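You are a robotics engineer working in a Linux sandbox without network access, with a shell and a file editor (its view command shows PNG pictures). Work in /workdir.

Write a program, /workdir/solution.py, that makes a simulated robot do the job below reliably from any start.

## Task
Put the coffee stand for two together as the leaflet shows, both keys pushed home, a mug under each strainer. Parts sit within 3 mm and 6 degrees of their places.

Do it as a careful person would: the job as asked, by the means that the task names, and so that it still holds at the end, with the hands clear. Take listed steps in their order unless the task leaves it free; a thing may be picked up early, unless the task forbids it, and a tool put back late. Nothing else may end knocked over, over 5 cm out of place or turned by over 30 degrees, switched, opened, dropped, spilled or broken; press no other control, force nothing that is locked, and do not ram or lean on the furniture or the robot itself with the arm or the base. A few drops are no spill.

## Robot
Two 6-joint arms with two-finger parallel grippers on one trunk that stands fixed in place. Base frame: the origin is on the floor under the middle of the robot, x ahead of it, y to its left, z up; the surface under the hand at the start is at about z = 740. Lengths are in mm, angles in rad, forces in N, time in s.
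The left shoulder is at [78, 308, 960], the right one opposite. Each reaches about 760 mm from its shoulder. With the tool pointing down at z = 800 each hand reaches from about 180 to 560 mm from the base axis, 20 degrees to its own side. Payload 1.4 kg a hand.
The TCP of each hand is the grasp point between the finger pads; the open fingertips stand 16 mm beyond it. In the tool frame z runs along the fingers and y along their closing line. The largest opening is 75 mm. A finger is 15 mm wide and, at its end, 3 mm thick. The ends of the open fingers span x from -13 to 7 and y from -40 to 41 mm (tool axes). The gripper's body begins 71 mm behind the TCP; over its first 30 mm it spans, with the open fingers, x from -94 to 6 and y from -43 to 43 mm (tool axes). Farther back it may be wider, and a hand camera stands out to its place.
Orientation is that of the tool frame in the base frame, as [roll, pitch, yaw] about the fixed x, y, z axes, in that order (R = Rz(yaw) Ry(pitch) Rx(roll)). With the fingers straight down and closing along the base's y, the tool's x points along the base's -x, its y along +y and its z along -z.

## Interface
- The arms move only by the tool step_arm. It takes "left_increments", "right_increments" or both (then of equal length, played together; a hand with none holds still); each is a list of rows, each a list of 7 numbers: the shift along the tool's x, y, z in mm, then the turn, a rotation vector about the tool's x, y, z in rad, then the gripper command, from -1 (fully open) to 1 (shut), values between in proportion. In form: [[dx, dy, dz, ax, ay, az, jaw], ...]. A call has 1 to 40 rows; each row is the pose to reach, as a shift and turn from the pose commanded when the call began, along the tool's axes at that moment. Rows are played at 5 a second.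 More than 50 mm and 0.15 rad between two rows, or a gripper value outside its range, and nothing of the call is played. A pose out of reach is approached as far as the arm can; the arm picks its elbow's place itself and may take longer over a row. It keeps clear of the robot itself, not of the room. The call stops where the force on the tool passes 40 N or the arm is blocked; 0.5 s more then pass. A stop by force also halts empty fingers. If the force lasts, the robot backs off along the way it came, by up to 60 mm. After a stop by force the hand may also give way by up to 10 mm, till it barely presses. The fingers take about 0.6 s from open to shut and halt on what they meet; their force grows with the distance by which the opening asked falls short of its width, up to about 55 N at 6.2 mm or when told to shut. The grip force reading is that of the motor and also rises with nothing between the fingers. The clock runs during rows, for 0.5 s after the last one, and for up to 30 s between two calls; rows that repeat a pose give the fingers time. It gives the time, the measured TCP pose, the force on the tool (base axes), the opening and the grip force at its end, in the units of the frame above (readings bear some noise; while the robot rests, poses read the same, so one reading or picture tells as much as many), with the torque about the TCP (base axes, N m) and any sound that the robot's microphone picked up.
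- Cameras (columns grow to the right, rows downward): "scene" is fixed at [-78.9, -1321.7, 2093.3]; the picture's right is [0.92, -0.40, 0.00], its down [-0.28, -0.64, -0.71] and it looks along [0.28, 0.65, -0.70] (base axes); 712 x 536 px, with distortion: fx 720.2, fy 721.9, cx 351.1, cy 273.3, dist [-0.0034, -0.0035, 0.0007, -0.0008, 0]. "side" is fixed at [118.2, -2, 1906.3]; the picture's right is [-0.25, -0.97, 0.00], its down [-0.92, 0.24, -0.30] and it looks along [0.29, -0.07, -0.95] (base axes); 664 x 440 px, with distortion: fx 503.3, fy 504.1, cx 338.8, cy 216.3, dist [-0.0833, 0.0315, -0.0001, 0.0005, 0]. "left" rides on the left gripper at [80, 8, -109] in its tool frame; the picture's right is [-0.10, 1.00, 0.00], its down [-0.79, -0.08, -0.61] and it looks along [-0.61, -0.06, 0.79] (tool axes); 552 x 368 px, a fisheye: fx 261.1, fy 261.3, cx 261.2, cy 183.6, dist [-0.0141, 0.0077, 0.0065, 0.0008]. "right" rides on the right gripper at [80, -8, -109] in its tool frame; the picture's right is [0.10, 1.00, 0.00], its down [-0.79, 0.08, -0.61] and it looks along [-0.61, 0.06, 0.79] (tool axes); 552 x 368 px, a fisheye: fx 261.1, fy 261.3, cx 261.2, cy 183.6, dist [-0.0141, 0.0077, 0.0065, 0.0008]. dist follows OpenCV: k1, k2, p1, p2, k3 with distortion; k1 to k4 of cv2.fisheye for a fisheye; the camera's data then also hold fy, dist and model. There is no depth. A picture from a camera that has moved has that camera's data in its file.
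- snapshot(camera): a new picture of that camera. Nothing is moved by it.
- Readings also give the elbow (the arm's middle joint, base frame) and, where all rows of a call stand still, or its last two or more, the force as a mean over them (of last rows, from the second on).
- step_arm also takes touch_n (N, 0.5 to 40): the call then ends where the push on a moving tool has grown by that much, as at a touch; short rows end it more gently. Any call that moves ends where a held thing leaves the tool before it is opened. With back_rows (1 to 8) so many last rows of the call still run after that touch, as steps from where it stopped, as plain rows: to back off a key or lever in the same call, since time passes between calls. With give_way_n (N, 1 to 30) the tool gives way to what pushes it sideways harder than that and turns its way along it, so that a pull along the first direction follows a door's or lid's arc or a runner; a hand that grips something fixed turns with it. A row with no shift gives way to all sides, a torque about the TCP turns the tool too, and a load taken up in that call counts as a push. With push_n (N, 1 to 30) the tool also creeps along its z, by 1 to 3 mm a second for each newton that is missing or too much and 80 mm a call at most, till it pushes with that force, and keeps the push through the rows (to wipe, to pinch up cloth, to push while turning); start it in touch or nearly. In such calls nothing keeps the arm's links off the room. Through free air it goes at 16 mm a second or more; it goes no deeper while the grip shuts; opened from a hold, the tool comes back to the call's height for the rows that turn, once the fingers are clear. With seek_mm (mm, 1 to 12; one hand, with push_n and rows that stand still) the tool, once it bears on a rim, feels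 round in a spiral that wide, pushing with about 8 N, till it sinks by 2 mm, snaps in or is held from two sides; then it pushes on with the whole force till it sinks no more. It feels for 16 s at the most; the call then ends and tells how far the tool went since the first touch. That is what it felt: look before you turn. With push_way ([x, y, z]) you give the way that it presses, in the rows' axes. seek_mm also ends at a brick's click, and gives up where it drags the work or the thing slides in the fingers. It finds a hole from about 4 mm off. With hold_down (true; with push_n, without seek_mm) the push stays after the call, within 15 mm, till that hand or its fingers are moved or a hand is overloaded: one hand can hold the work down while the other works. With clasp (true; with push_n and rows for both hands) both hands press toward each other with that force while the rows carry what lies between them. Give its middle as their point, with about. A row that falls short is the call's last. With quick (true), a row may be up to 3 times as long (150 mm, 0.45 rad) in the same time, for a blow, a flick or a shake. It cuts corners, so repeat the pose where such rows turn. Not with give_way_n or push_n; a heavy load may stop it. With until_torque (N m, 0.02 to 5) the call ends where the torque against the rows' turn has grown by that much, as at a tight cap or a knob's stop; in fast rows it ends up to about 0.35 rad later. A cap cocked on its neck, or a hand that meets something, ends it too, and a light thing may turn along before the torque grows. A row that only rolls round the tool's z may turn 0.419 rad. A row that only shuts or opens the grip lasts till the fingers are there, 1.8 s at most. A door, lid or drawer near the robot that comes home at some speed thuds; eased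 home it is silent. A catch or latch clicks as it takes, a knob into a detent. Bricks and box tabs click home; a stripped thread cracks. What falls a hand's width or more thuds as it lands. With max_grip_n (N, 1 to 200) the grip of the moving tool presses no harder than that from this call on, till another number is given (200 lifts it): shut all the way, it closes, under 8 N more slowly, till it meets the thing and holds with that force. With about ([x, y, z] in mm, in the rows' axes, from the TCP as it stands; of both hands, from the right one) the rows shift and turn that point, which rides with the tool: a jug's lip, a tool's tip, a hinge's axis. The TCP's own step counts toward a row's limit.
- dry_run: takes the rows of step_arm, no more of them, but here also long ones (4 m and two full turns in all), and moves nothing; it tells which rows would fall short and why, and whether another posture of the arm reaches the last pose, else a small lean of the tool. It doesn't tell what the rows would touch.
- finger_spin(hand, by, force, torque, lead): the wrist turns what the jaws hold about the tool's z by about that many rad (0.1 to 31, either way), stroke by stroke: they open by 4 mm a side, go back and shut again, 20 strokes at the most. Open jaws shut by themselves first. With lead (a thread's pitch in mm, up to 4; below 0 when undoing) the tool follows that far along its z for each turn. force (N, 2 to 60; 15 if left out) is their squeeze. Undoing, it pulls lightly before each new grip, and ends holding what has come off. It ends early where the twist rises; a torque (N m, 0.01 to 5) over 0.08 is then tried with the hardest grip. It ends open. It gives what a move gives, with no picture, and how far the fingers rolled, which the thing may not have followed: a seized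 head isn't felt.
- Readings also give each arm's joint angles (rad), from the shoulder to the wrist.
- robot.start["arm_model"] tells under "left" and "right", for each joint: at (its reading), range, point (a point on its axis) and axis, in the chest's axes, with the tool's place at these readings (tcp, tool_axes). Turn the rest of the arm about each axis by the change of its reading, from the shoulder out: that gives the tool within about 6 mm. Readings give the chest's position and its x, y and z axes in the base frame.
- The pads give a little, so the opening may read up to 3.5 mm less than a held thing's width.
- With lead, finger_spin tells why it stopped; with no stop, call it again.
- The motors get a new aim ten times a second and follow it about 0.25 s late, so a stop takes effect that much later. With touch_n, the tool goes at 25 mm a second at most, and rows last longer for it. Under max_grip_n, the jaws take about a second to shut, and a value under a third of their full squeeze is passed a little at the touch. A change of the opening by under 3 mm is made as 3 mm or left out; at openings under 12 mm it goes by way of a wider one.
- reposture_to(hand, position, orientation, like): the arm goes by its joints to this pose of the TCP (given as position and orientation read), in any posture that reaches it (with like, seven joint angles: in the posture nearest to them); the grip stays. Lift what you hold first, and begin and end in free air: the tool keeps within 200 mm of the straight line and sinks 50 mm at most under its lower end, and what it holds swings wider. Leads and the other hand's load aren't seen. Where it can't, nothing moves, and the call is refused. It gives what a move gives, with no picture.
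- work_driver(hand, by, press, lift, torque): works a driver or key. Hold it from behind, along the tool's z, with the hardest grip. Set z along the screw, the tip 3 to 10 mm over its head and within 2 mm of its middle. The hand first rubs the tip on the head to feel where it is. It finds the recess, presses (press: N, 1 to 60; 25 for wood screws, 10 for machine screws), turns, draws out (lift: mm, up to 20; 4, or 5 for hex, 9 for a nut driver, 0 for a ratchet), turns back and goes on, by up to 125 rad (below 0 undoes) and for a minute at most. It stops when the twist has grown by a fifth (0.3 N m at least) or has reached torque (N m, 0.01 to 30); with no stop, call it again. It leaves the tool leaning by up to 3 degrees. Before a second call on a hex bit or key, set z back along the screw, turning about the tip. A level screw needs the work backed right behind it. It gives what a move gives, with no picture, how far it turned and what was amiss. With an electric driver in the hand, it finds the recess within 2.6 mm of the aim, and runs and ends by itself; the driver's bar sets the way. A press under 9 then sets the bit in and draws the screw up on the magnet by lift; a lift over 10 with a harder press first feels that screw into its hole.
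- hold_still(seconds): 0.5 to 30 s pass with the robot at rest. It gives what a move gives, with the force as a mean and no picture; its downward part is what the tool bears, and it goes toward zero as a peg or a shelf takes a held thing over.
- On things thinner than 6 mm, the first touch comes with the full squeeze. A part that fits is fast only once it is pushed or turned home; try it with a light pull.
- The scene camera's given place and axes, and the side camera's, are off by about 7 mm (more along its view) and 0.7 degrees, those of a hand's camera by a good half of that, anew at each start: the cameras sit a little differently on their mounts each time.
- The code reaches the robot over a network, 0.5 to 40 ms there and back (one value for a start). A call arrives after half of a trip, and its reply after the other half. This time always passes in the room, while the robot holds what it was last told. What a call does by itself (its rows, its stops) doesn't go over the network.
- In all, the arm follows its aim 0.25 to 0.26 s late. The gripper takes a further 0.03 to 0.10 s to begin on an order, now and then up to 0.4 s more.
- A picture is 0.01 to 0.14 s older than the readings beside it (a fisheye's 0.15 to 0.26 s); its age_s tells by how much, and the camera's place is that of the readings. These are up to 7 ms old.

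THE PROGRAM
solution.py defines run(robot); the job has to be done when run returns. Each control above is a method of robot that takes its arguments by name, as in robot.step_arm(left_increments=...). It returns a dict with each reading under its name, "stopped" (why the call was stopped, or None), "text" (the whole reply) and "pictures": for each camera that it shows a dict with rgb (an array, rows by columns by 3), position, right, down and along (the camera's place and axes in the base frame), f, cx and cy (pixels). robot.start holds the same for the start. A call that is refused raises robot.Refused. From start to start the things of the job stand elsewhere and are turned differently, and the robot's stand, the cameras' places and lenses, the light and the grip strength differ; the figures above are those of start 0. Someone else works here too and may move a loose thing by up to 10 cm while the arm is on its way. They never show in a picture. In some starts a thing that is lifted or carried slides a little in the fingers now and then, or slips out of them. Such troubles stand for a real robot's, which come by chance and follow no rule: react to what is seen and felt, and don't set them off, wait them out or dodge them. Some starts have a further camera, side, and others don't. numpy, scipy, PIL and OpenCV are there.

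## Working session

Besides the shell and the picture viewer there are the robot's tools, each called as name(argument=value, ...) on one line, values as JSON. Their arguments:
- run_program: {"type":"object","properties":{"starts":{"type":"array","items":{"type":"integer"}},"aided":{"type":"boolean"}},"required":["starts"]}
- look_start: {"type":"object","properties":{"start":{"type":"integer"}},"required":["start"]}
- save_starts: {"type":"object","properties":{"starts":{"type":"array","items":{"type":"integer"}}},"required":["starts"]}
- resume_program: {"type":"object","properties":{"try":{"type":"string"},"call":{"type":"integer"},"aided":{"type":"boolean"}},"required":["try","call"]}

Start 0 reads:
clock: 0.0
left_position: [287.4, 422.1, 966.3]
left_orientation: [3.131, -0.002, 3.14]
left_contact_force: [0.8, 0.1, -0.4]
left_moment: [0.04, 0.03, 0.01]
left_finger_gap: 74.9
left_gripper_force: 0.1
left_joint angles: [-0.417, 0.096, 0.0, 1.778, 1.264, 1.581, -0.419]
left_elbow: [101.8, 318.0, 1223.1]
right_position: [227.8, -496.8, 1011.5]
right_orientation: [-3.129, 0.0, 3.138]
right_contact_force: [0.6, -0.2, 0.5]
right_moment: [-0.01, -0.01, 0.01]
right_finger_gap: 74.9
right_gripper_force: 0.1
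right_joint angles: [-0.744, 0.063, 0.0, 1.635, 1.436, 1.58, -0.74]
right_elbow: [87.2, -325.0, 1223.0]
chest position: [-0.1, -0.1, 959.9]
chest axes: [[1.0, -0.0004, 0.0], [0.0004, 1.0, 0.0], [0.0, 0.0, 1.0]]
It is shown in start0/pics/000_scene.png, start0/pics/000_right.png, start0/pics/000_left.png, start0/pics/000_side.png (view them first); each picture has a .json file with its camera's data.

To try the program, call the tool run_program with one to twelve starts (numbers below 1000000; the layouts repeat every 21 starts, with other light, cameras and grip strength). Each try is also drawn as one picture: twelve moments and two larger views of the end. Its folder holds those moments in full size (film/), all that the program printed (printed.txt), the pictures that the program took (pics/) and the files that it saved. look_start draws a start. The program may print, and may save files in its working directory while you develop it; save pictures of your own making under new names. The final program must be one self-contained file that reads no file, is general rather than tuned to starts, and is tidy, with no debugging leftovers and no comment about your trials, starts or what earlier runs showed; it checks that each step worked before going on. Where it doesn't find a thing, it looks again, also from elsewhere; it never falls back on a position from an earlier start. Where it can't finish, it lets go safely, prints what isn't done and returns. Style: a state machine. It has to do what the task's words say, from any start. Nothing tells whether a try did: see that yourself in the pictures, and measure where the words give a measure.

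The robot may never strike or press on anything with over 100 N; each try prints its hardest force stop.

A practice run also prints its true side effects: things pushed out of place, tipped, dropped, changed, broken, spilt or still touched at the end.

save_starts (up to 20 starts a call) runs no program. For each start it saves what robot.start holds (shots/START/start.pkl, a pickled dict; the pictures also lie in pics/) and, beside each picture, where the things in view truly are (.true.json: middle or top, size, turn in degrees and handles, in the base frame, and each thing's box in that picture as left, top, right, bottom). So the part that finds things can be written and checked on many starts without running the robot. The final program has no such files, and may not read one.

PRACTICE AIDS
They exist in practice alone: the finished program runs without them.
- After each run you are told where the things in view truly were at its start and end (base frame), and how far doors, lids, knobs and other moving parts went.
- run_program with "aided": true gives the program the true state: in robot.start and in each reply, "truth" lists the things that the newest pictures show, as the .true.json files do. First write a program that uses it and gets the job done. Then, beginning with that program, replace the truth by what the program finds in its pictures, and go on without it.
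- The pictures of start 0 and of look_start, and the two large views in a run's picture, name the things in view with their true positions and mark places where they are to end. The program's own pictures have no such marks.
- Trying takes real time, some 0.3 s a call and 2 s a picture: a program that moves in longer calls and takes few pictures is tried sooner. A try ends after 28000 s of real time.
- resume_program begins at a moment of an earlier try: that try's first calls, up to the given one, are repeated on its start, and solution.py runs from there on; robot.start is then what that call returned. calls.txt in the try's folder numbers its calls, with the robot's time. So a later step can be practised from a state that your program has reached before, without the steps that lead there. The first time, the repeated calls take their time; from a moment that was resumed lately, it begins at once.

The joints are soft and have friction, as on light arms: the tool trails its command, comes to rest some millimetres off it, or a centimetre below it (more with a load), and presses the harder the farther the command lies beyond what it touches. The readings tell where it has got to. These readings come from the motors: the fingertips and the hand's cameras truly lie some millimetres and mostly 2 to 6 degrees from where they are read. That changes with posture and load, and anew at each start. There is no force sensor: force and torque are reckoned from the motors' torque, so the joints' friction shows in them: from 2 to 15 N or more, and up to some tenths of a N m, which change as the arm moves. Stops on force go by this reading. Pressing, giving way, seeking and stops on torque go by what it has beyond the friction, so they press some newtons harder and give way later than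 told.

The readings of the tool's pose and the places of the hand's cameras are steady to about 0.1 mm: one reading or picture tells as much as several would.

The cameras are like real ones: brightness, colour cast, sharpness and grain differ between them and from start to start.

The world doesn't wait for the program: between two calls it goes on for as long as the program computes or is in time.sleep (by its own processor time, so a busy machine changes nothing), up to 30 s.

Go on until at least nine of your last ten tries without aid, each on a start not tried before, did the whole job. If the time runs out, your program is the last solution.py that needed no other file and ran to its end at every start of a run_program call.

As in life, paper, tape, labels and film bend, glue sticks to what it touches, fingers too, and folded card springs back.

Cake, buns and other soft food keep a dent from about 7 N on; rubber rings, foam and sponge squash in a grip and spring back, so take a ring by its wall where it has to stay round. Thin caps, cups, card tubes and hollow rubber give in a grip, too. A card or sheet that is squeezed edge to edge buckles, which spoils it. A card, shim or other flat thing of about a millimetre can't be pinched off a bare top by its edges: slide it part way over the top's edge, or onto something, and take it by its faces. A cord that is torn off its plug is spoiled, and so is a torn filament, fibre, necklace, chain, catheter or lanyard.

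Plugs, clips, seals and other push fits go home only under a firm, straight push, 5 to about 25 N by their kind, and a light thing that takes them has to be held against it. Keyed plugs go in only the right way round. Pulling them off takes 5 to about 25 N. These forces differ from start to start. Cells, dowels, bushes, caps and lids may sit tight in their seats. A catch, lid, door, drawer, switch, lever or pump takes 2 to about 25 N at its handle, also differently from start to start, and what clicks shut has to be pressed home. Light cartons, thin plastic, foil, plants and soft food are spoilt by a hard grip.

```bash
cd /workdir; ls -laR . | head -50; for f in start0/pics/*.json; do echo $f; cat $f; echo; done; nproc; free -g; python3 -V; pip list 2>/dev/null
```

```text
.:
total 16
drwxr-xr-x  4 agent agent 4096 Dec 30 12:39 .
drwxr-xr-x 22 root  root  4096 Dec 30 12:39 ..
drwxr-xr-x  2 agent agent 4096 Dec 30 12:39 pics
drwxr-xr-x  3 agent agent 4096 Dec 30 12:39 start0

./pics:
total 8
drwxr-xr-x 2 agent agent 4096 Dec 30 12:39 .
drwxr-xr-x 4 agent agent 4096 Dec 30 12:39 ..

./start0:
total 12
drwxr-xr-x 3 agent agent 4096 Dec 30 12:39 .
drwxr-xr-x 4 agent agent 4096 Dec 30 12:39 ..
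drwxr-xr-x 2 agent agent 4096 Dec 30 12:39 pics

./start0/pics:
total 1580
drwxr-xr-x 2 agent agent   4096 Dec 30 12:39 .
drwxr-xr-x 3 agent agent   4096 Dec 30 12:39 ..
-rw-r--r-- 1 agent agent    272 Jan  1  1970 000_left.json
-rw-r--r-- 1 agent agent 282745 Jan  1  1970 000_left.png
-rw-r--r-- 1 agent agent    273 Jan  1  1970 000_right.json
-rw-r--r-- 1 agent agent 299909 Jan  1  1970 000_right.png
-rw-r--r-- 1 agent agent    277 Jan  1  1970 000_scene.json
-rw-r--r-- 1 agent agent 533105 Jan  1  1970 000_scene.png
-rw-r--r-- 1 agent agent    274 Jan  1  1970 000_side.json
-rw-r--r-- 1 agent agent 463128 Jan  1  1970 000_side.png
start0/pics/000_left.json
{"position": [207.3, 428.6, 1075.6], "right": [0.0996, 0.995, 0.0094], "down": [0.7883, -0.0847, 0.6094], "along": [0.6071, -0.0532, -0.7927], "f": 261.1, "cx": 261.2, "cy": 183.6, "fy": 261.3, "dist": [-0.0141, 0.0077, 0.0065, 0.0008], "model": "fisheye", "age_s": 0.237}
start0/pics/000_right.json
{"position": [147.6, -504.5, 1122.0], "right": [-0.0942, 0.9954, -0.0126], "down": [0.7876, 0.0822, 0.6107], "along": [0.609, 0.0475, -0.7918], "f": 261.1, "cx": 261.2, "cy": 183.6, "fy": 261.3, "dist": [-0.0141, 0.0077, 0.0065, 0.0008], "model": "fisheye", "age_s": 0.198}
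start0/pics/000_scene.json
{"position": [-78.9, -1321.7, 2093.3], "right": [0.9184, -0.3958, 0.0], "down": [-0.2779, -0.6447, -0.7121], "along": [0.2818, 0.654, -0.7021], "f": 720.2, "cx": 351.1, "cy": 273.3, "fy": 721.9, "dist": [-0.0034, -0.0035, 0.0007, -0.0008, 0], "model": "radial", "age_s": 0.113}
start0/pics/000_side.json
{"position": [118.2, -2.0, 1906.3], "right": [-0.2487, -0.9686, 0.0], "down": [-0.9249, 0.2374, -0.297], "along": [0.2877, -0.0739, -0.9549], "f": 503.3, "cx": 338.8, "cy": 216.3, "fy": 504.1, "dist": [-0.0833, 0.0315, -0.0001, 0.0005, 0], "model": "radial", "age_s": 0.086}
2
               total        used        free      shared  buff/cache   available
Mem:               3           0           3           0           0           3
Swap:              0           0           0
Python 3.13.15
```

View /workdir/start0/pics/000_scene.png

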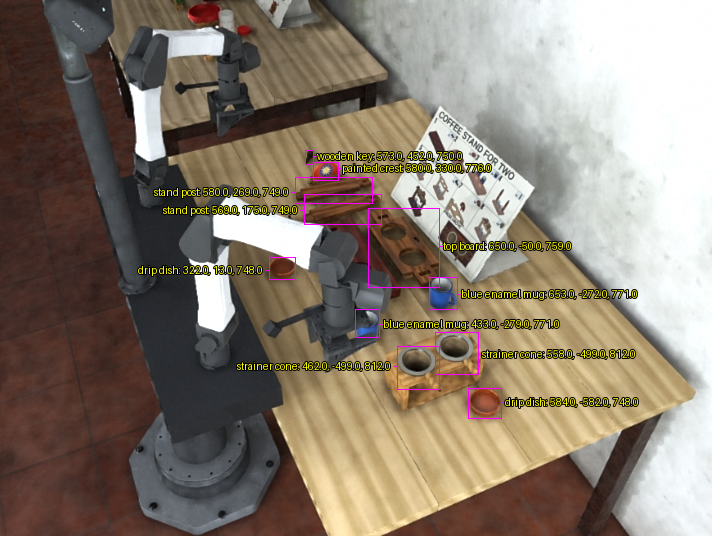

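View /workdir/start0/pics/000_side.png

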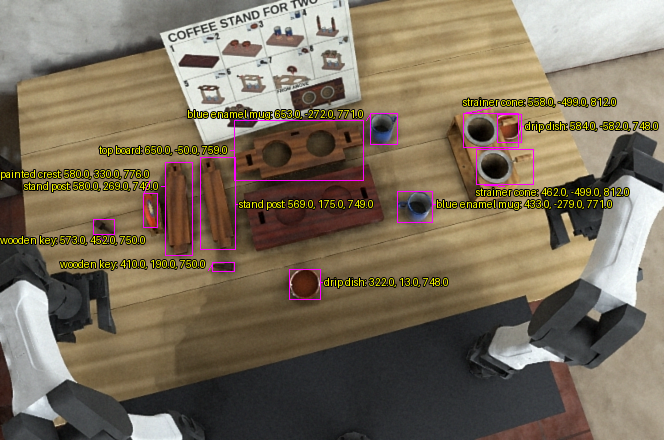

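View /workdir/start0/pics/000_left.png

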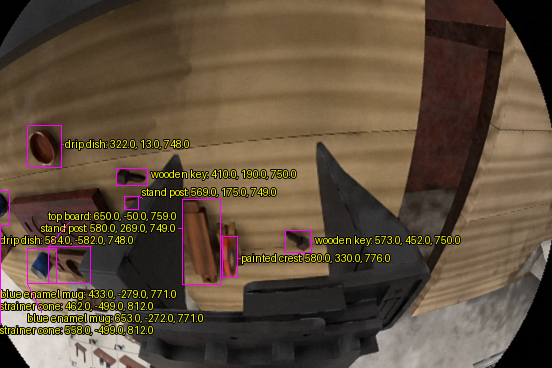

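View /workdir/start0/pics/000_right.png

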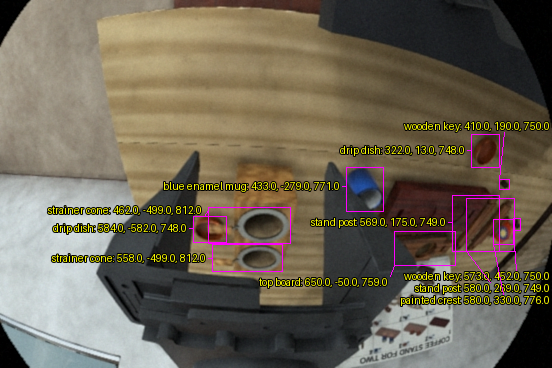

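save_starts(starts=[0,1,2,3,4,5,6,7,8,9,10,11,12,13,14,15,16,17,18,19])

```text
shots/0: start.pkl, pics/000_scene.true.json, pics/000_right.true.json, pics/000_left.true.json, pics/000_side.true.json
shots/1: start.pkl, pics/000_scene.true.json, pics/000_right.true.json, pics/000_left.true.json, pics/000_side.true.json
shots/2: start.pkl, pics/000_scene.true.json, pics/000_right.true.json, pics/000_left.true.json, pics/000_side.true.json
shots/3: start.pkl, pics/000_scene.true.json, pics/000_right.true.json, pics/000_left.true.json, pics/000_side.true.json
shots/4: start.pkl, pics/000_scene.true.json, pics/000_right.true.json, pics/000_left.true.json, pics/000_side.true.json
shots/5: start.pkl, pics/000_scene.true.json, pics/000_right.true.json, pics/000_left.true.json, pics/000_side.true.json
shots/6: start.pkl, pics/000_scene.true.json, pics/000_right.true.json, pics/000_left.true.json, pics/000_side.true.json
shots/7: start.pkl, pics/000_scene.true.json, pics/000_right.true.json, pics/000_left.true.json, pics/000_side.true.json
shots/8: start.pkl, pics/000_scene.true.json, pics/000_right.true.json, pics/000_left.true.json, pics/000_side.true.json
shots/9: start.pkl, pics/000_scene.true.json, pics/000_right.true.json, pics/000_left.true.json, pics/000_side.true.json
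shots/10: start.pkl, pics/000_scene.true.json, pics/000_right.true.json, pics/000_left.true.json, pics/000_side.true.json
shots/11: start.pkl, pics/000_scene.true.json, pics/000_right.true.json, pics/000_left.true.json, pics/000_side.true.json
shots/12: start.pkl, pics/000_scene.true.json, pics/000_right.true.json, pics/000_left.true.json, pics/000_side.true.json
shots/13: start.pkl, pics/000_scene.true.json, pics/000_right.true.json, pics/000_left.true.json, pics/000_side.true.json
shots/14: start.pkl, pics/000_scene.true.json, pics/000_right.true.json, pics/000_left.true.json, pics/000_side.true.json
shots/15: start.pkl, pics/000_scene.true.json, pics/000_right.true.json, pics/000_left.true.json, pics/000_side.true.json
shots/16: start.pkl, pics/000_scene.true.json, pics/000_right.true.json, pics/000_left.true.json, pics/000_side.true.json
shots/17: start.pkl, pics/000_scene.true.json, pics/000_right.true.json, pics/000_left.true.json, pics/000_side.true.json
shots/18: start.pkl, pics/000_scene.true.json, pics/000_right.true.json, pics/000_left.true.json, pics/000_side.true.json
shots/19: start.pkl, pics/000_scene.true.json, pics/000_right.true.json, pics/000_left.true.json, pics/000_side.true.json
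```

```bash
cd /workdir; cat shots/0/pics/000_side.true.json; echo; python3 -c "
import pickle
s=pickle.load(open('shots/0/start.pkl','rb'))
for k,v in s.items():
    if k=='pictures':
        for c,p in v.items():
            print(c,{a:(b if a!='rgb' else b.shape) for a,b in p.items()})
    else: print(k,':',v)
"; ls shots/*/pics/*.png | wc -l
```

```text
{"time_s": 0.0, "things": [{"name": "stand post", "centre": [569.0, 175.0, 749.0], "size": [18.0, 50.0, 234.0], "yaw": -179.0, "tilt": 90, "foot_top_z": [740.0, 758.0], "box": [200, 157, 235, 249]}, {"name": "wooden key", "centre": [573.0, 452.0, 750.0], "size": [48.0, 18.0, 20.0], "yaw": -133.0, "tilt": 0, "foot_top_z": [740.0, 760.0], "box": [93, 219, 114, 234]}, {"name": "drip dish", "centre": [584.0, -582.0, 748.0], "size": [70.0, 70.0, 16.0], "yaw": 156.0, "tilt": 0, "foot_top_z": [740.0, 756.0], "box": [497, 114, 521, 142]}, {"name": "blue enamel mug", "centre": [433.0, -279.0, 771.0], "size": [78.0, 56.0, 62.0], "yaw": 69.0, "tilt": 0, "foot_top_z": [740.0, 802.0], "box": [397, 191, 432, 222]}, {"name": "strainer cone", "centre": [462.0, -499.0, 812.0], "size": [84.0, 128.0, 90.0], "yaw": 0.0, "tilt": 0, "foot_top_z": [767.0, 857.0], "box": [476, 149, 533, 184]}, {"name": "stand post", "centre": [580.0, 269.0, 749.0], "size": [18.0, 50.0, 234.0], "yaw": 175.0, "tilt": 90, "foot_top_z": [740.0, 758.0], "box": [165, 162, 192, 255]}, {"name": "wooden key", "centre": [410.0, 190.0, 750.0], "size": [48.0, 18.0, 20.0], "yaw": 72.0, "tilt": 0, "foot_top_z": [740.0, 760.0], "box": [212, 262, 234, 271]}, {"name": "drip dish", "centre": [322.0, 13.0, 748.0], "size": [70.0, 70.0, 16.0], "yaw": -67.0, "tilt": 0, "foot_top_z": [740.0, 756.0], "box": [289, 269, 320, 299]}, {"name": "blue enamel mug", "centre": [653.0, -272.0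, 771.0], "size": [78.0, 56.0, 62.0], "yaw": -68.0, "tilt": 0, "foot_top_z": [740.0, 802.0], "box": [370, 113, 397, 144]}, {"name": "strainer cone", "centre": [558.0, -499.0, 812.0], "size": [84.0, 128.0, 90.0], "yaw": 0.0, "tilt": 0, "foot_top_z": [767.0, 857.0], "box": [463, 113, 518, 147]}, {"name": "top board", "centre": [650.0, -50.0, 759.0], "size": [316.0, 110.0, 14.0], "yaw": -90.0, "tilt": 0, "foot_top_z": [752.0, 766.0], "box": [234, 120, 363, 180]}, {"name": "painted crest", "centre": [580.0, 330.0, 776.0], "size": [80.0, 8.0, 64.0], "yaw": 0.0, "tilt": 0, "foot_top_z": [744.0, 808.0], "box": [143, 193, 157, 227]}]}
stopped : None
text : clock: 0.0
left_position: [287.4, 422.1, 966.3]
left_orientation: [3.131, -0.002, 3.14]
left_contact_force: [0.8, 0.1, -0.4]
left_moment: [0.04, 0.03, 0.01]
left_finger_gap: 74.9
left_gripper_force: 0.1
left_joint angles: [-0.417, 0.096, 0.0, 1.778, 1.264, 1.581, -0.419]
left_elbow: [101.8, 318.0, 1223.1]
right_position: [227.8, -496.8, 1011.5]
right_orientation: [-3.129, 0.0, 3.138]
right_contact_force: [0.6, -0.2, 0.5]
right_moment: [-0.01, -0.01, 0.01]
right_finger_gap: 74.9
right_gripper_force: 0.1
right_joint angles: [-0.744, 0.063, 0.0, 1.635, 1.436, 1.58, -0.74]
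right_elbow: [87.2, -325.0, 1223.0]
chest position: [-0.1, -0.1, 959.9]
chest axes: [[1.0, -0.0004, 0.0], [0.0004, 1.0, 0.0], [0.0, 0.0, 1.0]]
clock : 0.0
left_position : [287.4, 422.1, 966.3]
left_orientation : [3.131, -0.002, 3.14]
left_contact_force : [0.8, 0.1, -0.4]
left_moment : [0.04, 0.03, 0.01]
left_finger_gap : 74.9
left_gripper_force : 0.1
left_joint angles : [-0.417, 0.096, 0.0, 1.778, 1.264, 1.581, -0.419]
left_elbow : [101.8, 318.0, 1223.1]
right_position : [227.8, -496.8, 1011.5]
right_orientation : [-3.129, 0.0, 3.138]
right_contact_force : [0.6, -0.2, 0.5]
right_moment : [-0.01, -0.01, 0.01]
right_finger_gap : 74.9
right_gripper_force : 0.1
right_joint angles : [-0.744, 0.063, 0.0, 1.635, 1.436, 1.58, -0.74]
right_elbow : [87.2, -325.0, 1223.0]
chest position : [-0.1, -0.1, 959.9]
chest axes : [[1.0, -0.0004, 0.0], [0.0004, 1.0, 0.0], [0.0, 0.0, 1.0]]
scene {'position': array([  -78.9, -1321.7,  2093.3]), 'right': array([ 0.9184, -0.3958,  0.    ]), 'down': array([-0.2779, -0.6447, -0.7121]), 'along': array([ 0.2818,  0.654 , -0.7021]), 'f': 720.2, 'cx': 351.1, 'cy': 273.3, 'fy': 721.9, 'dist': array([-0.0034, -0.0035,  0.0007, -0.0008,  0.    ]), 'model': 'radial', 'age_s': 0.113, 'rgb': (536, 712, 3)}
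right {'position': array([ 147.6, -504.5, 1122. ]), 'right': array([-0.0942,  0.9954, -0.0126]), 'down': array([0.7876, 0.0822, 0.6107]), 'along': array([ 0.609 ,  0.0475, -0.7918]), 'f': 261.1, 'cx': 261.2, 'cy': 183.6, 'fy': 261.3, 'dist': array([-0.0141,  0.0077,  0.0065,  0.0008]), 'model': 'fisheye', 'age_s': 0.198, 'rgb': (368, 552, 3)}
left {'position': array([ 207.3,  428.6, 1075.6]), 'right': array([0.0996, 0.995 , 0.0094]), 'down': array([ 0.7883, -0.0847,  0.6094]), 'along': array([ 0.6071, -0.0532, -0.7927]), 'f': 261.1, 'cx': 261.2, 'cy': 183.6, 'fy': 261.3, 'dist': array([-0.0141,  0.0077,  0.0065,  0.0008]), 'model': 'fisheye', 'age_s': 0.237, 'rgb': (368, 552, 3)}
side {'position': array([ 118.2,   -2. , 1906.3]), 'right': array([-0.2487, -0.9686,  0.    ]), 'down': array([-0.9249,  0.2374, -0.297 ]), 'along': array([ 0.2877, -0.0739, -0.9549]), 'f': 503.3, 'cx': 338.8, 'cy': 216.3, 'fy': 504.1, 'dist': array([-0.0833,  0.0315, -0.0001,  0.0005,  0.    ]), 'model': 'radial', 'age_s': 0.086, 'rgb': (440, 664, 3)}
arm_model : {'left': {'at': [-0.41748, 0.09599, 0.0, 1.77919, 1.26449, 1.58127, -0.41905], 'range': [[-2.58309, 3.01942], [-1.53589, 2.05949], [0.0, 0.0], [0.03491, 3.05433], [-1.53589, 1.53589], [0.03491, 3.10669], [-2.05949, 2.05949]], 'point': [[60.0, 300.0, -40.9], [78.3, 308.1, 0.0], [78.3, 308.1, 0.0], [101.4, 318.3, 262.8], [331.5, 420.4, 246.6], [367.8, 436.5, 172.7], [331.6, 420.8, 137.3]], 'axis': [[0.0, 0.0, -1.0], [-0.4054, 0.9141, 0.0], [0.0, 0.0, 0.0], [-0.4054, 0.9141, 0.0], [-0.4054, 0.9141, 0.0], [0.9141, 0.4054, 0.002], [0.0024, -0.0103, 0.9999]], 'slides': [False, False, False, False, False, False, False], 'tcp': [287.3, 422.3, 6.4], 'tool_axes': [[-1.0, 0.0016, 0.0024], [0.0016, 0.9999, 0.0103], [-0.0024, 0.0103, -0.9999]]}, 'right':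 {'at': [-0.74316, 0.06318, 0.0, 1.63502, 1.43571, 1.58022, -0.74072], 'range': [[-2.58309, 3.01942], [-1.53589, 2.05949], [0.0, 0.0], [0.03491, 3.05433], [-1.53589, 1.53589], [0.03491, 3.10669], [-2.05949, 2.05949]], 'point': [[60.0, -300.0, -40.9], [74.7, -313.5, 0.0], [74.7, -313.5, 0.0], [87.0, -324.8, 263.5], [271.6, -494.4, 291.9], [301.1, -521.5, 218.2], [271.9, -495.2, 182.6]], 'axis': [[0.0, 0.0, 1.0], [0.6766, 0.7363, 0.0], [0.0, 0.0, 0.0], [0.6766, 0.7363, 0.0], [0.6766, 0.7363, 0.0], [-0.7363, 0.6766, -0.0078], [-0.0005, -0.0122, -0.9999]], 'slides': [False, False, False, False, False, False, False], 'tcp': [227.9, -496.7, 51.6], 'tool_axes': [[-1.0, 0.0025, 0.0005], [0.0025, 0.9999, -0.0122], [-0.0005, -0.0122, -0.9999]]}}
80
```

View /workdir/shots/0/pics/000_side.png

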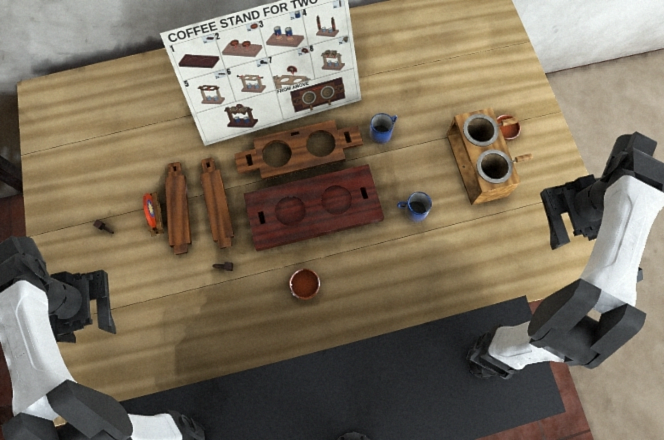

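```bash
cd /workdir; mkdir -p tmp; python3 -c "
import cv2, numpy as np
im=cv2.imread('shots/0/pics/000_side.png')
cv2.imwrite('tmp/a.png',cv2.resize(im[0:310,80:550],None,fx=3.4,fy=3.4,interpolation=cv2.INTER_CUBIC))
ims=[]
for i in range(1,13):
    im=cv2.imread(f'shots/{i}/pics/000_side.png'); im=cv2.resize(im,(664,440)); cv2.putText(im,str(i),(5,25),0,1,(0,255,255),2); ims.append(im)
cv2.imwrite('tmp/b.png',np.vstack([np.hstack(ims[i:i+3]) for i in range(0,12,3)]))
ims=[]
for i in range(1,13):
    im=cv2.imread(f'shots/{i}/pics/000_scene.png'); print(im.shape); im=cv2.resize(im,(664,500)); cv2.putText(im,str(i),(5,25),0,1,(0,255,255),2); ims.append(im)
cv2.imwrite('tmp/c.png',np.vstack([np.hstack(ims[i:i+3]) for i in range(0,12,3)]))
"
```

```text
(536, 712, 3)
(536, 712, 3)
(536, 712, 3)
(536, 712, 3)
(536, 712, 3)
(536, 712, 3)
(536, 712, 3)
(536, 712, 3)
(536, 712, 3)
(536, 712, 3)
(536, 712, 3)
(536, 712, 3)
```

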